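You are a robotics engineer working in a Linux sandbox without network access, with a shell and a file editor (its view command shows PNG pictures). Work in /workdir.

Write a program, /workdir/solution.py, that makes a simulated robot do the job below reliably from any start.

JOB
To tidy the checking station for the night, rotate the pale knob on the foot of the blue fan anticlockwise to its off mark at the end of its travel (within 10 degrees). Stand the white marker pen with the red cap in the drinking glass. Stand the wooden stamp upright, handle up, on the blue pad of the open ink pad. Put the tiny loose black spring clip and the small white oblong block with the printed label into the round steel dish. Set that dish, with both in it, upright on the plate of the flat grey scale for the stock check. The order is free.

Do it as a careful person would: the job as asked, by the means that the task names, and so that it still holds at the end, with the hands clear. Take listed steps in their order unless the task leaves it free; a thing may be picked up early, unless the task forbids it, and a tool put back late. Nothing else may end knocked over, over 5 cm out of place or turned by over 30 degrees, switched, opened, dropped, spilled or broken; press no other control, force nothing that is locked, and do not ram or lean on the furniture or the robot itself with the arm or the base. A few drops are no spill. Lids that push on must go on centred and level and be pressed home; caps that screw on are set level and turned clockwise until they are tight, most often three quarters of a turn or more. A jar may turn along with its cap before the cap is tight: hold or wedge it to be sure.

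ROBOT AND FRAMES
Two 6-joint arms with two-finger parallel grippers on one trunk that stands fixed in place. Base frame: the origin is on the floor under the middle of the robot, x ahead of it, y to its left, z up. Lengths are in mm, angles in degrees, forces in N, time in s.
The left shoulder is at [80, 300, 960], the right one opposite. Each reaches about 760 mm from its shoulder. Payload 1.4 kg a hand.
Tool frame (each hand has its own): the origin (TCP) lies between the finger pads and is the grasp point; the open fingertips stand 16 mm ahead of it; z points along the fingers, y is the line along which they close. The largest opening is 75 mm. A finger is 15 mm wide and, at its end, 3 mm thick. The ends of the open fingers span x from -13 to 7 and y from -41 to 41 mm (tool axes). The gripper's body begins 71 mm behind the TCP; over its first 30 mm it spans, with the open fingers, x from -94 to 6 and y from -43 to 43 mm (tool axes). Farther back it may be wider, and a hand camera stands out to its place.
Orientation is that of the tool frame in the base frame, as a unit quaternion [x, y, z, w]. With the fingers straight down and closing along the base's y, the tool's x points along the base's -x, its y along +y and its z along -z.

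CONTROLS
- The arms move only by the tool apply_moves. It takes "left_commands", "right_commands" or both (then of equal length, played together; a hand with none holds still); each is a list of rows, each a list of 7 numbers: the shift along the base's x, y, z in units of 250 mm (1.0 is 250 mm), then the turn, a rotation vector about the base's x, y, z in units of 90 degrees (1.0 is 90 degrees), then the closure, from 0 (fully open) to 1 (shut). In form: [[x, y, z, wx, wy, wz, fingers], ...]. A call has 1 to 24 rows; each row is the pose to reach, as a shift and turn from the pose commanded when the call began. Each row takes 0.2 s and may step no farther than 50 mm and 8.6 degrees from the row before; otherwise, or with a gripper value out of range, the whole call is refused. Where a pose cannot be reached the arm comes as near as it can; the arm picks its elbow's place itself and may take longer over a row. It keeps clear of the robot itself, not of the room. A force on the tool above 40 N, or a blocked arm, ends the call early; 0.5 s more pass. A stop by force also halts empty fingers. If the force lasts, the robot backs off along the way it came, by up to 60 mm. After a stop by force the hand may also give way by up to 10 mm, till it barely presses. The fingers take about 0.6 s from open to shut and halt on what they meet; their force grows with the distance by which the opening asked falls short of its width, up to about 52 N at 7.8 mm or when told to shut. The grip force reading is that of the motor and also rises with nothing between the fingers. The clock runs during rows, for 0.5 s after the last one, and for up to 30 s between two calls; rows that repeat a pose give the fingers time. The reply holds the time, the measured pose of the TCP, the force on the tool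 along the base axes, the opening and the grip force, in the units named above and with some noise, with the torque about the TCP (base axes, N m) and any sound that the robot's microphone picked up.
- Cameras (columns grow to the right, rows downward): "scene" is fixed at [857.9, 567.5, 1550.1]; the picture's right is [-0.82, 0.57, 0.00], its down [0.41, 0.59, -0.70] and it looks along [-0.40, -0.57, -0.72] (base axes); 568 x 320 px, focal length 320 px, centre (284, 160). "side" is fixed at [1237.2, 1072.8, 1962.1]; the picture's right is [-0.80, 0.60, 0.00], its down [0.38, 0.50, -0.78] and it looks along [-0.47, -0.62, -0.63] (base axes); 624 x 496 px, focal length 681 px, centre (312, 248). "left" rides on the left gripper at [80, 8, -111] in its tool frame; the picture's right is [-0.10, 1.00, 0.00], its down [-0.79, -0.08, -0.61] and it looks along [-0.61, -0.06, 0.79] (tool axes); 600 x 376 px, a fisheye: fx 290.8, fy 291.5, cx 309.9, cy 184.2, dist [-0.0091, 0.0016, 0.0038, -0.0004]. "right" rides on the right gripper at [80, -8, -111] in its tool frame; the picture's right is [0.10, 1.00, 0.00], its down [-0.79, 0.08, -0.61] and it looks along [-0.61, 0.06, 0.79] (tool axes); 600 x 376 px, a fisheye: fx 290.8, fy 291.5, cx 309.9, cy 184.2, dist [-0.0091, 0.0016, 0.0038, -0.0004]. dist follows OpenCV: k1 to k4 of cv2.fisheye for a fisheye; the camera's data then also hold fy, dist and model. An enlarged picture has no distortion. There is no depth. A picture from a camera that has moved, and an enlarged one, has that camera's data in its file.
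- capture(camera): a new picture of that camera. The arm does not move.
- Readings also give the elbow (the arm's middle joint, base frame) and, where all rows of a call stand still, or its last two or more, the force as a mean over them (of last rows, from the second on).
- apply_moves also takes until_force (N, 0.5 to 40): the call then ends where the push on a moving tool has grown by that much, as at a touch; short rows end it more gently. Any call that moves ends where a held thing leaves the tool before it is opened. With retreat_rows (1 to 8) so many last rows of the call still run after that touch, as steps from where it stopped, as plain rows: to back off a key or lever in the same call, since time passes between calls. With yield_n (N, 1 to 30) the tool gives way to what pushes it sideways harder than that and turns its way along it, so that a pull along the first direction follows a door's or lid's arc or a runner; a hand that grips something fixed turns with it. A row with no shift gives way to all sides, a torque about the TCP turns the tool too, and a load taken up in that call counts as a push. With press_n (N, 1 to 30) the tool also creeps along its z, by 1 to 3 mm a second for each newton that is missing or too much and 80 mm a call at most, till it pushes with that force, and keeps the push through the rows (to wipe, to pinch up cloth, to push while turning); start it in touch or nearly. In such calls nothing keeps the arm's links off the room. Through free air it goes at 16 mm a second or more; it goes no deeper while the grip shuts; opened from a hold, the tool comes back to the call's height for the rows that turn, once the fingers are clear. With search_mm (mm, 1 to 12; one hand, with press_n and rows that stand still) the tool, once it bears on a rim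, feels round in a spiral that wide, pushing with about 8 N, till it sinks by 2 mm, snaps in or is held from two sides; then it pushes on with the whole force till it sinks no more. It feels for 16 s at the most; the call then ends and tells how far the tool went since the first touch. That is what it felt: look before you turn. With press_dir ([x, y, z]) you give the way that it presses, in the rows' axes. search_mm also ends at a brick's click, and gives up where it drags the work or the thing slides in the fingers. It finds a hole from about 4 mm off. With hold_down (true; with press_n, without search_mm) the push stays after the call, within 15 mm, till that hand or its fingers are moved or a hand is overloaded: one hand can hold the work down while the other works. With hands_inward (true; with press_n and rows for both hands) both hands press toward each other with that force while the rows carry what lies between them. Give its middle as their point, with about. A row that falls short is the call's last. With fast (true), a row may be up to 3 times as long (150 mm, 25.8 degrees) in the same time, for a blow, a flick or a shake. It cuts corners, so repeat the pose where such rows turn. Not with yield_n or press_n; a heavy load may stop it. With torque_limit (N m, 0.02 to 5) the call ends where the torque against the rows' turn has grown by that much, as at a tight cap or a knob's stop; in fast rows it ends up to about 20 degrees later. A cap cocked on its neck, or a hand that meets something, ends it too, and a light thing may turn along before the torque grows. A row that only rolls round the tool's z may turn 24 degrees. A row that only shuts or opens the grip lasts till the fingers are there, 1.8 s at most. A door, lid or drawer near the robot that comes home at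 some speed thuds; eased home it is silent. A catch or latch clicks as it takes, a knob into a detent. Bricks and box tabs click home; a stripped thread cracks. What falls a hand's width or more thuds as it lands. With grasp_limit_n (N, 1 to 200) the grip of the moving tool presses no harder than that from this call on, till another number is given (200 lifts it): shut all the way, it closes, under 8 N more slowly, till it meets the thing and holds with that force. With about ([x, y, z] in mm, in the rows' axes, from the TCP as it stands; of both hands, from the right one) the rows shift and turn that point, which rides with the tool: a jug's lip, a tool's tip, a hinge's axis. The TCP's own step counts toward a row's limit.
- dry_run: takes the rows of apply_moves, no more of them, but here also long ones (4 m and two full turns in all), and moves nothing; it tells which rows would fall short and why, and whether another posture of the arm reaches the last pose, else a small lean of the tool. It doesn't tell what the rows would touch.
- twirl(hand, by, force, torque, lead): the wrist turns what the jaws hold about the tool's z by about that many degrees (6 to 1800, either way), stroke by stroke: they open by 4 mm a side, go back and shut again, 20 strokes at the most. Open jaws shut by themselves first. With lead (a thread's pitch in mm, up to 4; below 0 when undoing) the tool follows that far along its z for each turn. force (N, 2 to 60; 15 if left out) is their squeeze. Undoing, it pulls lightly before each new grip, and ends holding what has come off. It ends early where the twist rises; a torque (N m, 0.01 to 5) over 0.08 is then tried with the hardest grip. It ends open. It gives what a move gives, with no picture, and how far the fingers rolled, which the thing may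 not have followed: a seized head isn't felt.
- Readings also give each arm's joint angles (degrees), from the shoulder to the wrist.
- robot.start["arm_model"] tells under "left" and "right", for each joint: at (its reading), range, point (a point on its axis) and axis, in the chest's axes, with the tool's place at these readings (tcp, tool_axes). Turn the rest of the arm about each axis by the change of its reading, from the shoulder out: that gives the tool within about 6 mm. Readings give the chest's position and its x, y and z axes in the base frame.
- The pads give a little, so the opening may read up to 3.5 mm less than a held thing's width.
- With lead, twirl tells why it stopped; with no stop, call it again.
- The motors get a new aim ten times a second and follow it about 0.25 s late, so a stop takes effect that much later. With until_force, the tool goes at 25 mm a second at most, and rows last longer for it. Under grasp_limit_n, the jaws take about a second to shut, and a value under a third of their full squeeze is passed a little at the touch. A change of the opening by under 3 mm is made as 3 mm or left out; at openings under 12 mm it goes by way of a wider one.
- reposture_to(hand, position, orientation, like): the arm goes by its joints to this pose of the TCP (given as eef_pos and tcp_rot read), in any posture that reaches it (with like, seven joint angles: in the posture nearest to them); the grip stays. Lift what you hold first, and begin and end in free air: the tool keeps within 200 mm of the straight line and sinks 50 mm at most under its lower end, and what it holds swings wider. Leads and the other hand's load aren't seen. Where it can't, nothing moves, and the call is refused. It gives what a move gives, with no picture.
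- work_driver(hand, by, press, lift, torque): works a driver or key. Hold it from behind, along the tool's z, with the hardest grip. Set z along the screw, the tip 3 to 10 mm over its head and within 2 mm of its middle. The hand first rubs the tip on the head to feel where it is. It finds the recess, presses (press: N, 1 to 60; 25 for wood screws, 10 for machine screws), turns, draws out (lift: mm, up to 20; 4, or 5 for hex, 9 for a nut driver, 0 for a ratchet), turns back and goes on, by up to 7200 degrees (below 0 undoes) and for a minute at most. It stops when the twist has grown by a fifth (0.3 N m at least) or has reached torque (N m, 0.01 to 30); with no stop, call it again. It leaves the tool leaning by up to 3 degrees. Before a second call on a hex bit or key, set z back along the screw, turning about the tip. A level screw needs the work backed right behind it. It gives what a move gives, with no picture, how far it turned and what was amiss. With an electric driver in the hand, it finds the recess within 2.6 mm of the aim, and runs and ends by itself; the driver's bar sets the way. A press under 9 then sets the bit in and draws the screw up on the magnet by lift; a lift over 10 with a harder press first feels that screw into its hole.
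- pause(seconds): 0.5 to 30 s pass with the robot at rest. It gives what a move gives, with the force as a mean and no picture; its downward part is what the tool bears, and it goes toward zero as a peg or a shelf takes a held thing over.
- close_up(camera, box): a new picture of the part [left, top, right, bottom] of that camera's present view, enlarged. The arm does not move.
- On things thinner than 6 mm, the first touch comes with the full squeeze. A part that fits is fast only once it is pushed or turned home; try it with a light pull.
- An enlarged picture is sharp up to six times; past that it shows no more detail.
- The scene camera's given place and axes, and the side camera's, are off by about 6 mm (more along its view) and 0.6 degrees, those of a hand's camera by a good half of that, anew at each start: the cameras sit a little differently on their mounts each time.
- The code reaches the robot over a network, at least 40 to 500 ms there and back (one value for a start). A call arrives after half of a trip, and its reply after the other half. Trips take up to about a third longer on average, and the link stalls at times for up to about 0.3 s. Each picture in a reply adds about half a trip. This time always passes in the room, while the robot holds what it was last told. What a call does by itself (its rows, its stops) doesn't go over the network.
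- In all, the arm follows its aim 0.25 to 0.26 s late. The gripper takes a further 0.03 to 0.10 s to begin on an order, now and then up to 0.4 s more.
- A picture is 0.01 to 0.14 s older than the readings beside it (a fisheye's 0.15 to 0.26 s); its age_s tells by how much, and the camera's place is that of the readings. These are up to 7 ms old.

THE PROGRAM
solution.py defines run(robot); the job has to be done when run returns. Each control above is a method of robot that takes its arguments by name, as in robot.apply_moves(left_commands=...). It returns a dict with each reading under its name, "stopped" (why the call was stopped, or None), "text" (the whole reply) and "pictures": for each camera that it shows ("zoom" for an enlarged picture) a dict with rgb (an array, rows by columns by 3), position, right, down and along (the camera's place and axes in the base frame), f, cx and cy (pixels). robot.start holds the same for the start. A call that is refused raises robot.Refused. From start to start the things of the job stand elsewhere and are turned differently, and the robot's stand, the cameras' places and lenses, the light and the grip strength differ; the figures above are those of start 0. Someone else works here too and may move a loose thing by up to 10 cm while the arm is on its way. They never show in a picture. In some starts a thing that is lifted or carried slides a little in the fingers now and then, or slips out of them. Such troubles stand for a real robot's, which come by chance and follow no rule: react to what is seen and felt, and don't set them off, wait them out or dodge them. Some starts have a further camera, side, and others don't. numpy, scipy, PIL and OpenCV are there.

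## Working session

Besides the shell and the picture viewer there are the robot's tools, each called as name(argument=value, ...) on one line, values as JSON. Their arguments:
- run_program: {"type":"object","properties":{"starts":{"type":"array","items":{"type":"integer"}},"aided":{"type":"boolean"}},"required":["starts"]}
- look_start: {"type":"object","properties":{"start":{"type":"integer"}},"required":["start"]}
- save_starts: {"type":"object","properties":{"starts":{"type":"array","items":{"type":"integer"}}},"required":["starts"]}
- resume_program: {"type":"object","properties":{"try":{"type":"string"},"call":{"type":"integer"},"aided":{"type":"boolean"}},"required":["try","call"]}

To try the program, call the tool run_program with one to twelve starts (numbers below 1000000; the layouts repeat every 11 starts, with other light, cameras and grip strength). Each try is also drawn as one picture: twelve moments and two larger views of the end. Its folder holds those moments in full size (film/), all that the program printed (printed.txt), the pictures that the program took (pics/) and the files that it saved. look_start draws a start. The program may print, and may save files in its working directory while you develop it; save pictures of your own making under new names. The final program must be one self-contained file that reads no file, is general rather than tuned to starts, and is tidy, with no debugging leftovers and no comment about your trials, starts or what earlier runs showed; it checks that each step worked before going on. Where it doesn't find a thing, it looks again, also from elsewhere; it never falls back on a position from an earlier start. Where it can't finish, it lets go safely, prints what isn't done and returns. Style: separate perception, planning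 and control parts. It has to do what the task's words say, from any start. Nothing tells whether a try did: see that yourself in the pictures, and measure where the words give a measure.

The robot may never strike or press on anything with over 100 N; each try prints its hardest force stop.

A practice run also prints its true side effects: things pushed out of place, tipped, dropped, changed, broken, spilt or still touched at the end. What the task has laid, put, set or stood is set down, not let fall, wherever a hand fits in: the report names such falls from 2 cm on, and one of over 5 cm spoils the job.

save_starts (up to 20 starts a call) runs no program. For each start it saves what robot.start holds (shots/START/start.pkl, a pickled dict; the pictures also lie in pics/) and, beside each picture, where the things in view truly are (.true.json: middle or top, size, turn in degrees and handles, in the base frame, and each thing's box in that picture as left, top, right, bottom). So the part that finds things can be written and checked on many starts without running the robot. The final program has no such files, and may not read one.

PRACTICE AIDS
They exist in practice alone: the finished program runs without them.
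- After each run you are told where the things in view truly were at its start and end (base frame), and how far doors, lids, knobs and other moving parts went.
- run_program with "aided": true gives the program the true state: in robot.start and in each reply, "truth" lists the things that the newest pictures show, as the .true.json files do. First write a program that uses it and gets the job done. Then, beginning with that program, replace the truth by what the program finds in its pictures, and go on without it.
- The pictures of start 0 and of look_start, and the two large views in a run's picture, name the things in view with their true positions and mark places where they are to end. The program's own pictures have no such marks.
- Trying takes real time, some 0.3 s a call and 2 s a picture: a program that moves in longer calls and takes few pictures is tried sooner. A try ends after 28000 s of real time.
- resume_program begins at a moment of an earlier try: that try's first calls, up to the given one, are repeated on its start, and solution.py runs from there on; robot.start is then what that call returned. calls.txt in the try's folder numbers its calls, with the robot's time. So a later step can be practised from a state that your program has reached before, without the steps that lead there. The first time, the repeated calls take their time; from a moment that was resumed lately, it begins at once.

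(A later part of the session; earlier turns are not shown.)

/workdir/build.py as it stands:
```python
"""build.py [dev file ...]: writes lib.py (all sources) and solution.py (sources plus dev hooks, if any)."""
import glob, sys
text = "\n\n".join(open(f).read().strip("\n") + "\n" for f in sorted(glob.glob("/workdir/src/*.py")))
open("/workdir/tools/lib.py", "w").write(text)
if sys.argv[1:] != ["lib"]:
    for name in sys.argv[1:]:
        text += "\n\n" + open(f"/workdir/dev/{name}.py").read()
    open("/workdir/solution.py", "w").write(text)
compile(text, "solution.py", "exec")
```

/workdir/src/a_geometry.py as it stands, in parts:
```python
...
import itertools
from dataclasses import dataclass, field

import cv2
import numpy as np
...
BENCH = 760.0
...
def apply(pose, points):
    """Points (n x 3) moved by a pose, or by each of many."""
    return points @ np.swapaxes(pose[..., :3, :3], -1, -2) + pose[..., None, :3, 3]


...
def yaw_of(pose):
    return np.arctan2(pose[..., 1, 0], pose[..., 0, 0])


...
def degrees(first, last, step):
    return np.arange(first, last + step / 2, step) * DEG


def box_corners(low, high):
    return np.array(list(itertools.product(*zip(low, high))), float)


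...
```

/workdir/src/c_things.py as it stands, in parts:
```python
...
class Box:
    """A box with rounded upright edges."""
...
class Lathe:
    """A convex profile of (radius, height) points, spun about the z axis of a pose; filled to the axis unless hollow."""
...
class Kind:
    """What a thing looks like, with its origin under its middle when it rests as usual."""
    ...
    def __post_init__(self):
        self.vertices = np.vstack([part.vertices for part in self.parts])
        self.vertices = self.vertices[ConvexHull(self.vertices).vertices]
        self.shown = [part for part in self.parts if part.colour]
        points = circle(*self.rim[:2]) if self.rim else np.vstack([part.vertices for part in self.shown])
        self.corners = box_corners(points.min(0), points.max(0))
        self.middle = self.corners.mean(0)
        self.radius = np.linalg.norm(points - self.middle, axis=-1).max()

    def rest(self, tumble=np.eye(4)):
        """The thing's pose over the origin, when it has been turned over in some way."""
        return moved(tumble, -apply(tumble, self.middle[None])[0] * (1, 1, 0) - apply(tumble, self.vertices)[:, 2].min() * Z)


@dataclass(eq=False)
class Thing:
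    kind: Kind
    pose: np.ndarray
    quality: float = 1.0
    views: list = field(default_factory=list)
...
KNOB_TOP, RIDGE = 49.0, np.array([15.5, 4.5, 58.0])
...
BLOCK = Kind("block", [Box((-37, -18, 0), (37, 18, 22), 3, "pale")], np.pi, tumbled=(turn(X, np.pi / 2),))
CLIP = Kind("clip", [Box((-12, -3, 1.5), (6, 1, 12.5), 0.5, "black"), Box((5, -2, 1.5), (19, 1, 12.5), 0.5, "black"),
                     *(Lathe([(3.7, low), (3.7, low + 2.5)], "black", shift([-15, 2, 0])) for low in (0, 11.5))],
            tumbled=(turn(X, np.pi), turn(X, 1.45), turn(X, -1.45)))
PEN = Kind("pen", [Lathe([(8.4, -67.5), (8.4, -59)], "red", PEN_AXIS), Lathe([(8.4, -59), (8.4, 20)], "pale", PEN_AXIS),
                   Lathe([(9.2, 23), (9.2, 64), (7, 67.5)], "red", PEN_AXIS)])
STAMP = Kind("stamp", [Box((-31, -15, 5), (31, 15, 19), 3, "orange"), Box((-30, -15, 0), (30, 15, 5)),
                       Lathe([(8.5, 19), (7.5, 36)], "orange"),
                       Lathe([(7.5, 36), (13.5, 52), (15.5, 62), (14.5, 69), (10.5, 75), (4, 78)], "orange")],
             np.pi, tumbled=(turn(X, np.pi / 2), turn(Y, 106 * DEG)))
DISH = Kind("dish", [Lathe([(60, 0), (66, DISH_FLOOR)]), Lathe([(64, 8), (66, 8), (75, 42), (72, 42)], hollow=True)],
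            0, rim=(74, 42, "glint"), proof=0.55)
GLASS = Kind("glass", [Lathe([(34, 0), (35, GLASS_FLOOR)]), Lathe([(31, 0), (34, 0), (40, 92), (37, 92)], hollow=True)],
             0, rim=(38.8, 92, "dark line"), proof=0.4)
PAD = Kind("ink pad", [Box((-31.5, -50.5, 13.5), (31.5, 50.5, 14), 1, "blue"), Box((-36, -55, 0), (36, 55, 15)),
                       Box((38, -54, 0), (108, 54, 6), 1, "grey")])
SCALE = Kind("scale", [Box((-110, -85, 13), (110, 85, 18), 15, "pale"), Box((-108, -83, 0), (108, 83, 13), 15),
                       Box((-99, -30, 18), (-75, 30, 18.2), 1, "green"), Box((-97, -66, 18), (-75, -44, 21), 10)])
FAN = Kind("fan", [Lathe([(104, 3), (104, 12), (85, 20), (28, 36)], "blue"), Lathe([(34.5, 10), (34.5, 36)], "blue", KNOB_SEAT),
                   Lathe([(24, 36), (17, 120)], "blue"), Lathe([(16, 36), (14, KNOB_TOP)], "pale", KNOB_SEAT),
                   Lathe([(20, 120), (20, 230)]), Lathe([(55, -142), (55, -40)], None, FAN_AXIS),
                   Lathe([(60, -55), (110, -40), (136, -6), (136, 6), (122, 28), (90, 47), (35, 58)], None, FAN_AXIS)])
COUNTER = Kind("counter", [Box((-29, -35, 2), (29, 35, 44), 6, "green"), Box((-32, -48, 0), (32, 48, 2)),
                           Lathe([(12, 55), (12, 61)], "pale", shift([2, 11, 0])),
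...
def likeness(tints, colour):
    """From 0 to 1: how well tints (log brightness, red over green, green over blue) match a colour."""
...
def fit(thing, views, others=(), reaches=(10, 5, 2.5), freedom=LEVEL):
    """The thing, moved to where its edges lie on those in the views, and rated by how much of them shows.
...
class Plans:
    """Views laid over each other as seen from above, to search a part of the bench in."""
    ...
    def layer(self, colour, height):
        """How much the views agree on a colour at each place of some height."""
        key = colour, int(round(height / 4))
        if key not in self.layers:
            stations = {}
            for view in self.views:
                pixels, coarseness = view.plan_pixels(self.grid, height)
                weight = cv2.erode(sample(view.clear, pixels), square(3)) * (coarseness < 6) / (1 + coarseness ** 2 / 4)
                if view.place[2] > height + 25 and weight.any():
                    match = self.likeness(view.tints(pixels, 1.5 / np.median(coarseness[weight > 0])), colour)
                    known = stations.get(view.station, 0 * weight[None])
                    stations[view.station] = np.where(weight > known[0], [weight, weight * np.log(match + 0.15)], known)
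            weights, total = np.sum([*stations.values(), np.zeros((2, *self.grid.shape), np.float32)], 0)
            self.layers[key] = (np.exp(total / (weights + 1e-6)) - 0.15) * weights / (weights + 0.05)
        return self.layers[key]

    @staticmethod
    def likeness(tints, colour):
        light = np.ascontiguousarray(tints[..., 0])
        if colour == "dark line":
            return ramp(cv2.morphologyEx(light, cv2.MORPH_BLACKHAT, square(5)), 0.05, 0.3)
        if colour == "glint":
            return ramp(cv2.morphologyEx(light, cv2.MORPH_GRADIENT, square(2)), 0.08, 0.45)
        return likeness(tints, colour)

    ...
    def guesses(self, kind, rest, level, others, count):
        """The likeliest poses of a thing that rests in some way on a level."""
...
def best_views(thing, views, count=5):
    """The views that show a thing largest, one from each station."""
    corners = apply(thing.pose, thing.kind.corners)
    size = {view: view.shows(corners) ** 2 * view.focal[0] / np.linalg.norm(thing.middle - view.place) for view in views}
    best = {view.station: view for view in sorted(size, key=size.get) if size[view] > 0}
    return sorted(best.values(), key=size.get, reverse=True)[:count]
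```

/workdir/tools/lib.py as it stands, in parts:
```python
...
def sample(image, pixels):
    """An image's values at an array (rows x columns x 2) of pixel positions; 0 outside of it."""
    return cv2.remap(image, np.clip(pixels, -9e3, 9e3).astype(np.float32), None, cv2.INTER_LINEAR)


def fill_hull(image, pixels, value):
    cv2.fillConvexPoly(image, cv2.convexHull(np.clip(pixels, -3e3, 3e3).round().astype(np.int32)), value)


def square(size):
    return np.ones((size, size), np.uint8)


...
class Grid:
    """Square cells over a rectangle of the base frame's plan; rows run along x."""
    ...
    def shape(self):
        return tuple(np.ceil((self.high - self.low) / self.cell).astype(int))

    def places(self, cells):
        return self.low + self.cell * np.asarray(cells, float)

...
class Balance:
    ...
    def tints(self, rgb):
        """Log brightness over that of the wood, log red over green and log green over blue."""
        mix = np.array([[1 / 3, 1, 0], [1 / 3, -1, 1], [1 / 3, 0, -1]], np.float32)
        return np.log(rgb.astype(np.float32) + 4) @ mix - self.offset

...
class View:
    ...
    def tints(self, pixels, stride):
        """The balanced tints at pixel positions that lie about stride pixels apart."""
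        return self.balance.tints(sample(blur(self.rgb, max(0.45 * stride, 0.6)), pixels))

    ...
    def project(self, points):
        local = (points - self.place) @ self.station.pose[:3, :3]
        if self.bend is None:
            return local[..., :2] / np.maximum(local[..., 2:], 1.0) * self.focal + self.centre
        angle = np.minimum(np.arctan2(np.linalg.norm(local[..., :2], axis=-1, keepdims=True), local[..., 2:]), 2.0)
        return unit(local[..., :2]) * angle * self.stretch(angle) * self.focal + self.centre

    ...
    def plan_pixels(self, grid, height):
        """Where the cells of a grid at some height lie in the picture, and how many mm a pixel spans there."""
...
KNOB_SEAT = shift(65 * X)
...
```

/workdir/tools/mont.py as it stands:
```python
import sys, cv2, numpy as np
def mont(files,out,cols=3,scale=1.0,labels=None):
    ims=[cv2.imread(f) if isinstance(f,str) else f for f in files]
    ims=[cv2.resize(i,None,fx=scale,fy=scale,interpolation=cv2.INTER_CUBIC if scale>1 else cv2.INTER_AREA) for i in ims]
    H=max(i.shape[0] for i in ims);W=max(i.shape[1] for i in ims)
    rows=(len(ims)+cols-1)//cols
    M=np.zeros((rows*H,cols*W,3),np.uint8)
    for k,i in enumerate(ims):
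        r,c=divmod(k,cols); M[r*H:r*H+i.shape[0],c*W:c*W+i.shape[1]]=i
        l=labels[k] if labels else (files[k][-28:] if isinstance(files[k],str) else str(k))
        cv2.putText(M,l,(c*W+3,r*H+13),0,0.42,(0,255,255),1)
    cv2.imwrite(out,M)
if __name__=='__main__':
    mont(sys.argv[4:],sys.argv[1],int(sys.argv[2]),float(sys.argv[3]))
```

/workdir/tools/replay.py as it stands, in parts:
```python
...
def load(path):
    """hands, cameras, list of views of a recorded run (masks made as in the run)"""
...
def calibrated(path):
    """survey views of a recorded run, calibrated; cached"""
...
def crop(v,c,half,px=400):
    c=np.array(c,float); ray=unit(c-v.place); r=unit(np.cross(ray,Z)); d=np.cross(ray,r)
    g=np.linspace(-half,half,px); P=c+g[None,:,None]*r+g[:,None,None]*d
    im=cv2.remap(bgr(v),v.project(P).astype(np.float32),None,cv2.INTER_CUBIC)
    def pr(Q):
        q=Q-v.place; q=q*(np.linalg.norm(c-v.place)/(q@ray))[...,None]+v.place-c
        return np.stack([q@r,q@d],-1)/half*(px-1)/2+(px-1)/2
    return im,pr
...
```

View /workdir/v/a.png

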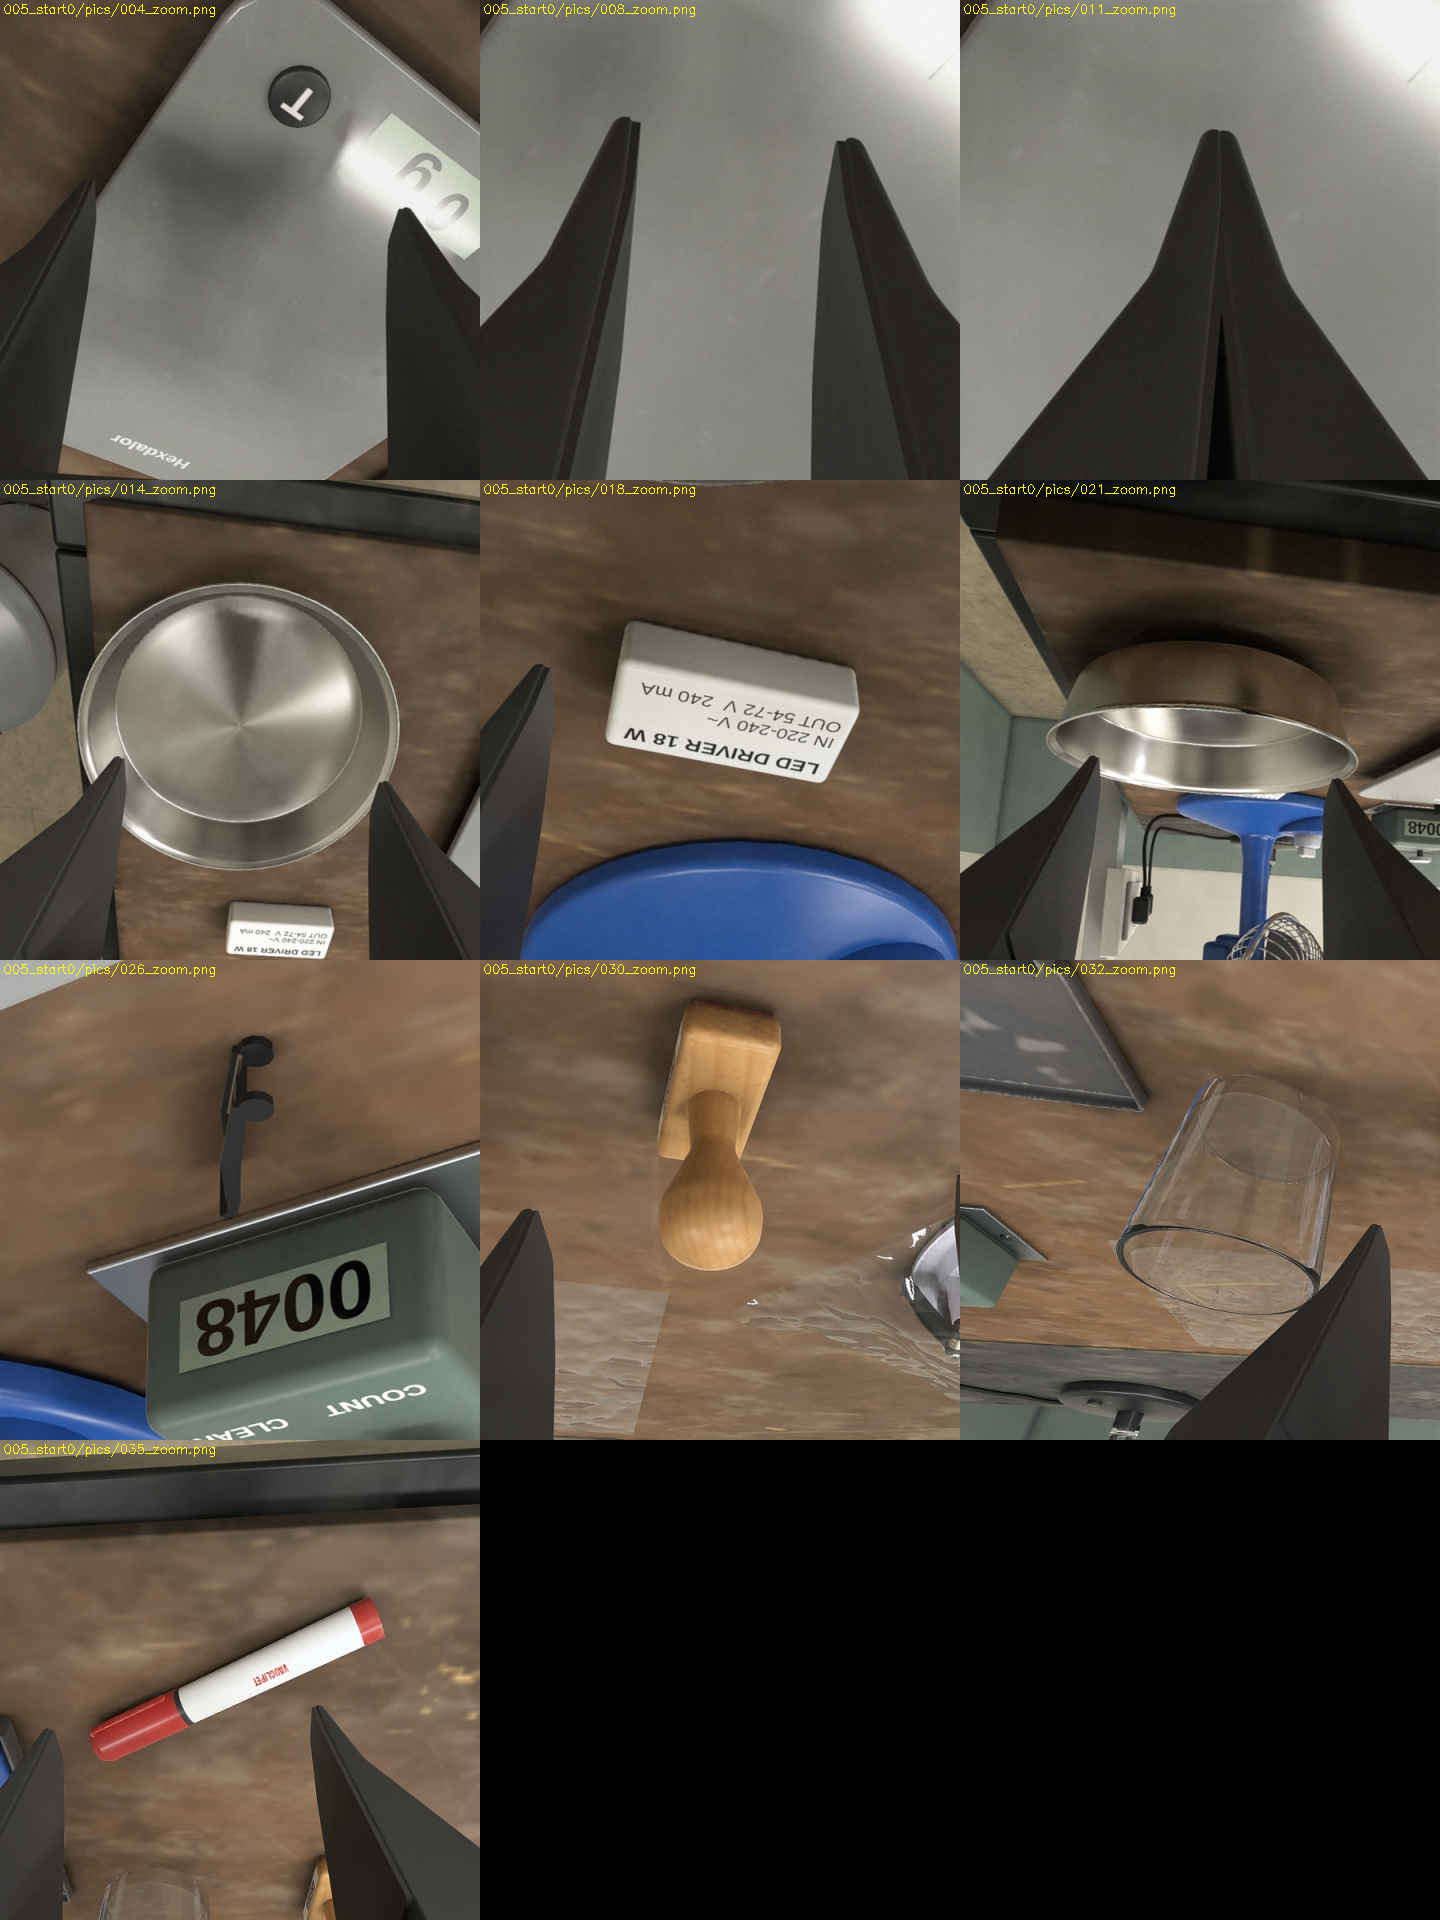

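```bash
cd /workdir && cat > /tmp/k1.py <<'E'
import sys; sys.path.insert(0,'/workdir/tools')
from replay import *
ims=[]
for n in (100,103,105,108):
    start,errors,use,sup=calibrated(f'runs/007_start{n}')
    f=dict(pickle.load(open(f'/tmp/found{n}.pkl','rb')))
    c=(f['fan']@KNOB_SEAT)[:3,3]+52*Z
    vs=sorted(use,key=lambda v:-sample(v.clear,v.project(c[None,None]))[0,0]*v.focal[0]/np.linalg.norm(c-v.place))[:4]
    ims+=[crop(v,c,40,240)[0] for v in vs]
mont(ims,'v/a.png',8)
E
python /tmp/k1.py; ls runs/004_start0/pics runs/003_start0/pics | grep png | tr '\n' ' '
```

```text
000_left.png 000_right.png 000_scene.png 000_side.png 002_zoom.png 003_zoom.png 004_left.png 007_zoom.png 008_zoom.png 009_left.png 011_zoom.png 012_zoom.png 013_left.png 017_zoom.png 018_zoom.png 019_left.png 022_zoom.png 023_zoom.png 024_left.png 026_zoom.png 027_zoom.png 028_left.png 031_zoom.png 032_zoom.png 033_left.png 036_zoom.png 037_zoom.png 038_left.png 040_zoom.png 041_zoom.png 042_left.png 000_left.png 000_right.png 000_scene.png 000_side.png 004_zoom.png 005_zoom.png 006_zoom.png 007_zoom.png 008_zoom.png 009_zoom.png 010_zoom.png 011_zoom.png 012_zoom.png 013_zoom.png 014_zoom.png 015_zoom.png 016_zoom.png 017_zoom.png 018_zoom.png 019_zoom.png 023_left.png 026_left.png 028_left.png 031_left.png 033_left.png 035_left.png 038_left.png 041_left.png 043_left.png 046_left.png 048_left.png 051_left.png 053_left.png 056_left.png 058_left.png 061_left.png 063_left.png 066_left.png 068_left.png 071_left.png 073_left.png 076_left.png 078_left.png 081_left.png 083_left.png 086_left.png 091_right.png 094_right.png 096_right.png 099_right.png 101_right.png 103_right.png 106_right.png 108_right.png 111_right.png 114_right.png 116_right.png 119_right.png 121_right.png 123_right.png 125_right.png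 128_right.png 130_right.png 132_right.png 135_right.png 137_right.png 139_right.png 142_right.png 144_right.png 146_right.png 148_right.png 151_right.png 
```

View /workdir/v/a.png

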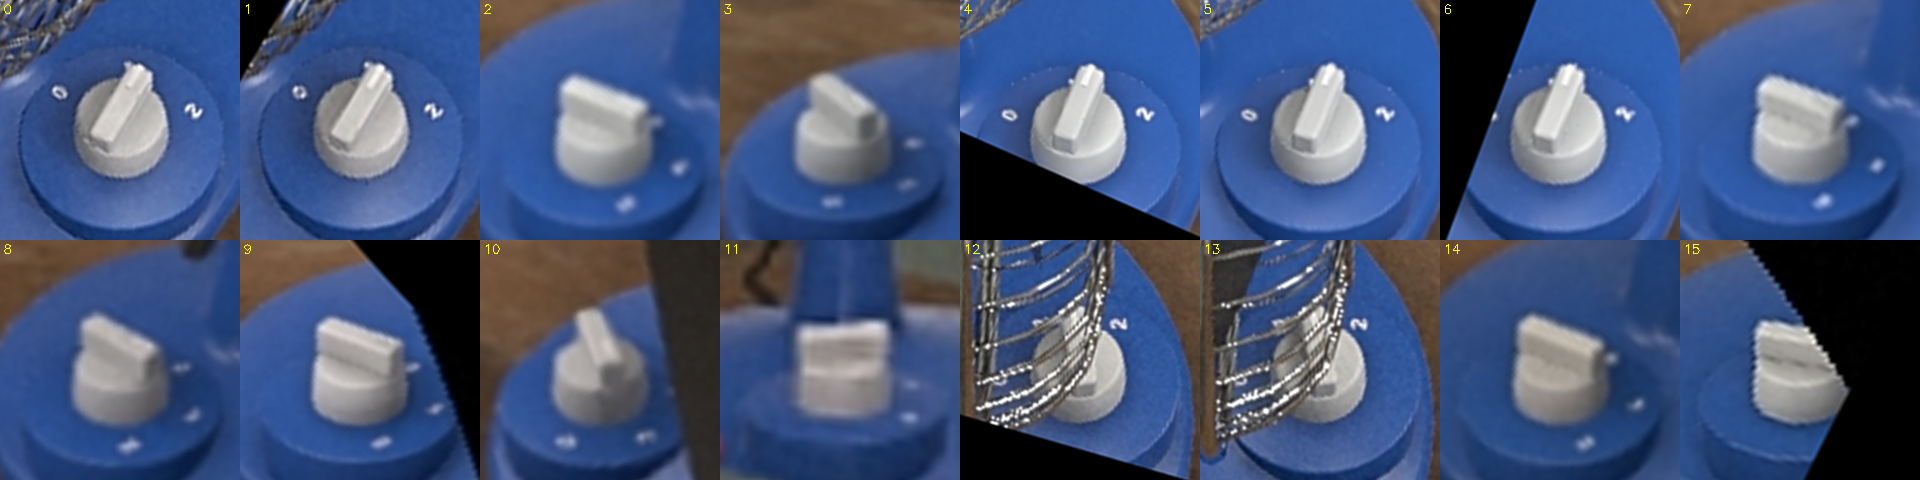

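```bash
cd /workdir && python - <<'E'
import re
p='src/c_things.py'; s=open(p).read()
s=s.replace('''        self.radius = np.linalg.norm(points - self.middle, axis=-1).max()

''','''        self.radius = np.linalg.norm(points - self.middle, axis=-1).max()
        self.box = box_corners(self.vertices.min(0), self.vertices.max(0))

    @cached_property
    def skin(self):
        """Points spread over the outside."""
        edges = self.vertices[ConvexHull(self.vertices).simplices[:, :2]]
        points = np.vstack([self.vertices, *np.linspace(edges[:, 0], edges[:, 1], 12)])
        cells = np.round((points - self.middle) / max(self.radius / 6, 4))
        return points[np.unique(cells, axis=0, return_index=True)[1]]

''')
s=s.replace('''COUNTER = Kind("counter"''','''KNOB = Kind("knob", [Lathe([(16, 36), (14, KNOB_TOP)], "pale"),
                     Box((-RIDGE[0], -RIDGE[1], KNOB_TOP), RIDGE, 1, "pale")], np.pi)
COUNTER = Kind("counter"''')
s=s.replace('''            self.layers[key] = (np.exp(total / (weights + 1e-6)) - 0.15) * weights / (weights + 0.05)
        return self.layers[key]
''','''            layer = (np.exp(total / (weights + 1e-6)) - 0.15) * weights / (weights + 0.05)
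            self.layers[key] = self.small_spots(layer) if colour == "black" else layer
        return self.layers[key]

    def small_spots(self, layer):
        """A layer without its long patches, such as leads, edges and shadows."""
        _, labels, boxes, _ = cv2.connectedComponentsWithStats((layer > 0.22).astype(np.uint8))
        long = np.hypot(boxes[:, 2], boxes[:, 3]) * self.grid.cell > 75
        long[0] = False
        return layer * (1 - cv2.dilate(long[labels].astype(np.uint8), square(5)))
''')
s+='''


class Clutter:
    """Places amid the bench where no view shows its wood and no known thing stands: something low lies there."""

    TOP = BENCH + 45

    def __init__(self, views, things):
        self.grid = Grid(np.array([200.0, -700.0]), np.array([920.0, 760.0]), 4.0)
        wood, seen = np.zeros((2, *self.grid.shape), np.float32)
        for view in views:
            pixels, coarseness = view.plan_pixels(self.grid, BENCH)
            shown = (sample(view.clear, pixels) > 0.99) & (coarseness < 8)
            wood += shown * likeness(view.tints(pixels, 2), "wood")
            seen += shown
        free = (wood > 0.5) & (wood > 0.15 * seen)
        bench = np.zeros(self.grid.shape, np.uint8)
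        fill_hull(bench, np.argwhere(cv2.erode(free.astype(np.uint8), square(9)))[:, ::-1], 1)
        cells = np.argwhere(bench & ~free & (seen > 0))
        for thing in things:
            cells = cells[thing.distance(np.insert(self.grid.places(cells), 2, BENCH + 12, 1)) > 30]
        covered = np.zeros(self.grid.shape, np.uint8)
        covered[tuple(cells.T)] = 1
        covered = cv2.morphologyEx(covered, cv2.MORPH_OPEN, square(7))
        self.away = np.minimum(cv2.distanceTransform(1 - covered, cv2.DIST_L2, 5) * self.grid.cell, 200)

    def distance(self, points):
        columns, rows = np.moveaxis(np.clip(self.grid.pixels(points).round(), 0, np.array(self.grid.shape[::-1]) - 1), -1, 0)
        away, above = self.away[rows.astype(int), columns.astype(int)], points[..., 2] - self.TOP
        return np.where(away > 0, np.hypot(away, np.maximum(above, 0)), above)
'''
open(p,'w').write(s)
p='src/a_geometry.py'; s=open(p).read()
s=s.replace("from dataclasses import dataclass, field\n","from dataclasses import dataclass, field\nfrom functools import cached_property\n")
open(p,'w').write(s)
E
python build.py lib; cat > /tmp/f7.py <<'E'
import sys; sys.path.insert(0,'/workdir/tools')
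from replay import *
KIND={k.name:k for k in (FAN,SCALE,DISH,PAD,COUNTER,GLASS,BLOCK,PEN,STAMP,CLIP)}
for n in sys.argv[1:]:
    start,errors,use,sup=calibrated(f'runs/007_start{n}'); t0=time.time()
    found=[Thing(KIND[k],p) for k,p in pickle.load(open(f'/tmp/found{n}.pkl','rb')) if k!='clip']
    pl=Plans(use,(260,-540),(900,560))
    sc=[t for t in found if t.kind is SCALE][0]; want=apply(sc.pose,np.array([[167,50,0]]))[0]
    gs=list(pl.guesses(CLIP,np.eye(4),BENCH,found,8)); out=[]
    for g in gs:
        f=fit(g,best_views(g,use),found,(8,5,3,2))
        out.append(f"{np.linalg.norm(f.place-want):.0f}mm {np.degrees(yaw_of(f.pose)):.0f}d g{g.quality:.2f} q{f.quality:.2f}")
    c=Clutter(use,found)
    im=np.clip(c.away*4,0,255).astype(np.uint8); im=cv2.cvtColor(im,cv2.COLOR_GRAY2BGR)
    for t in found: cv2.polylines(im,[cv2.convexHull(c.grid.pixels(apply(t.pose,t.kind.vertices)).astype(np.int32))],True,(0,0,255))
    l=cv2.resize(np.clip(pl.layer('black',767)*500,0,255).astype(np.uint8),None,fx=.56,fy=.56)
    cv2.imwrite(f'/tmp/cl{n}.png',np.vstack([im,cv2.copyMakeBorder(cv2.cvtColor(l,cv2.COLOR_GRAY2BGR),0,0,0,im.shape[1]-l.shape[1],0)]))
    print(n,round(time.time()-t0),' | '.join(out))
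E
export OMP_NUM_THREADS=1; (python /tmp/f7.py 100 101 102 103 104 105 & python /tmp/f7.py 106 107 108 109 110; wait) 2>&1 | sort; python tools/mont.py v/a.png 4 1 /tmp/cl1*.png
```

```text
100 3 361mm 146d g0.51 q0.64 | 4mm 147d g0.40 q0.50 | 359mm -34d g0.38 q0.43 | 3mm -34d g0.35 q0.55 | 14mm -29d g0.26 q0.40 | 15mm 141d g0.25 q0.29 | 383mm 151d g0.25 q0.35 | 349mm 166d g0.25 q0.44
101 3 4mm 150d g0.41 q0.65 | 5mm -35d g0.40 q0.70 | 367mm -54d g0.28 q0.44 | 9mm -23d g0.28 q0.47 | 366mm 114d g0.27 q0.36 | 388mm 140d g0.27 q0.34 | 16mm 144d g0.26 q0.42 | 6mm 152d g0.24 q0.60
102 2 1mm -36d g0.39 q0.58 | 2mm 143d g0.39 q0.54 | 21mm -13d g0.24 q0.31 | 486mm 91d g0.23 q0.21 | 16mm 141d g0.22 q0.31 | 21mm 154d g0.22 q0.33 | 3mm -36d g0.21 q0.51 | 4mm 149d g0.21 q0.40
103 3 2mm 149d g0.41 q0.53 | 1mm -31d g0.36 q0.54 | 361mm 148d g0.36 q0.48 | 345mm -26d g0.28 q0.43 | 12mm -25d g0.27 q0.41 | 491mm 90d g0.25 q0.31 | 342mm 159d g0.24 q0.46 | 471mm -80d g0.23 q0.33
104 3 354mm 176d g0.45 q0.35 | 3mm 152d g0.43 q0.57 | 363mm -11d g0.38 q0.21 | 9mm -27d g0.38 q0.55 | 347mm -1d g0.32 q0.39 | 433mm -83d g0.31 q0.12 | 15mm 149d g0.28 q0.33 | 2mm -30d g0.26 q0.62
105 2 771mm 86d g0.65 q0.39 | 754mm -79d g0.57 q0.32 | 781mm -92d g0.53 q0.29 | 760mm 86d g0.48 q0.37 | 741mm -65d g0.40 q0.16 | 3mm 147d g0.39 q0.50 | 743mm -106d g0.38 q0.26 | 770mm 142d g0.37 q0.25
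106 3 2mm -33d g0.40 q0.62 | 3mm 145d g0.38 q0.54 | 15mm -28d g0.27 q0.40 | 13mm 147d g0.24 q0.33 | 14mm 144d g0.22 q0.40 | 24mm 23d g0.21 q0.26 | 4mm 150d g0.19 q0.52 | 21mm 153d g0.19 q0.24
107 3 1mm -32d g0.46 q0.69 | 1mm 145d g0.45 q0.61 | 14mm 140d g0.28 q0.38 | 23mm -4d g0.26 q0.33 | 8mm 143d g0.25 q0.55 | 13mm -37d g0.25 q0.43 | 7mm -31d g0.23 q0.54 | 2mm 145d g0.23 q0.61
108 3 4mm 150d g0.44 q0.55 | 3mm -32d g0.43 q0.62 | 351mm -23d g0.37 q0.41 | 355mm 164d g0.33 q0.42 | 11mm -29d g0.32 q0.50 | 338mm -171d g0.31 q0.43 | 365mm -27d g0.31 q0.40 | 12mm 147d g0.28 q0.45
109 3 5mm 143d g0.40 q0.50 | 4mm -35d g0.39 q0.57 | 13mm -29d g0.27 q0.41 | 18mm 143d g0.25 q0.36 | 16mm 145d g0.24 q0.30 | 24mm 18d g0.20 q0.27 | 374mm 88d g0.20 q0.38 | 6mm 150d g0.19 q0.45
110 3 4mm 143d g0.41 q0.53 | 3mm -37d g0.40 q0.57 | 355mm 160d g0.31 q0.44 | 349mm -25d g0.30 q0.36 | 12mm -28d g0.28 q0.47 | 424mm -151d g0.27 q0.14 | 406mm -77d g0.27 q0.10 | 362mm -38d g0.27 q0.41
```

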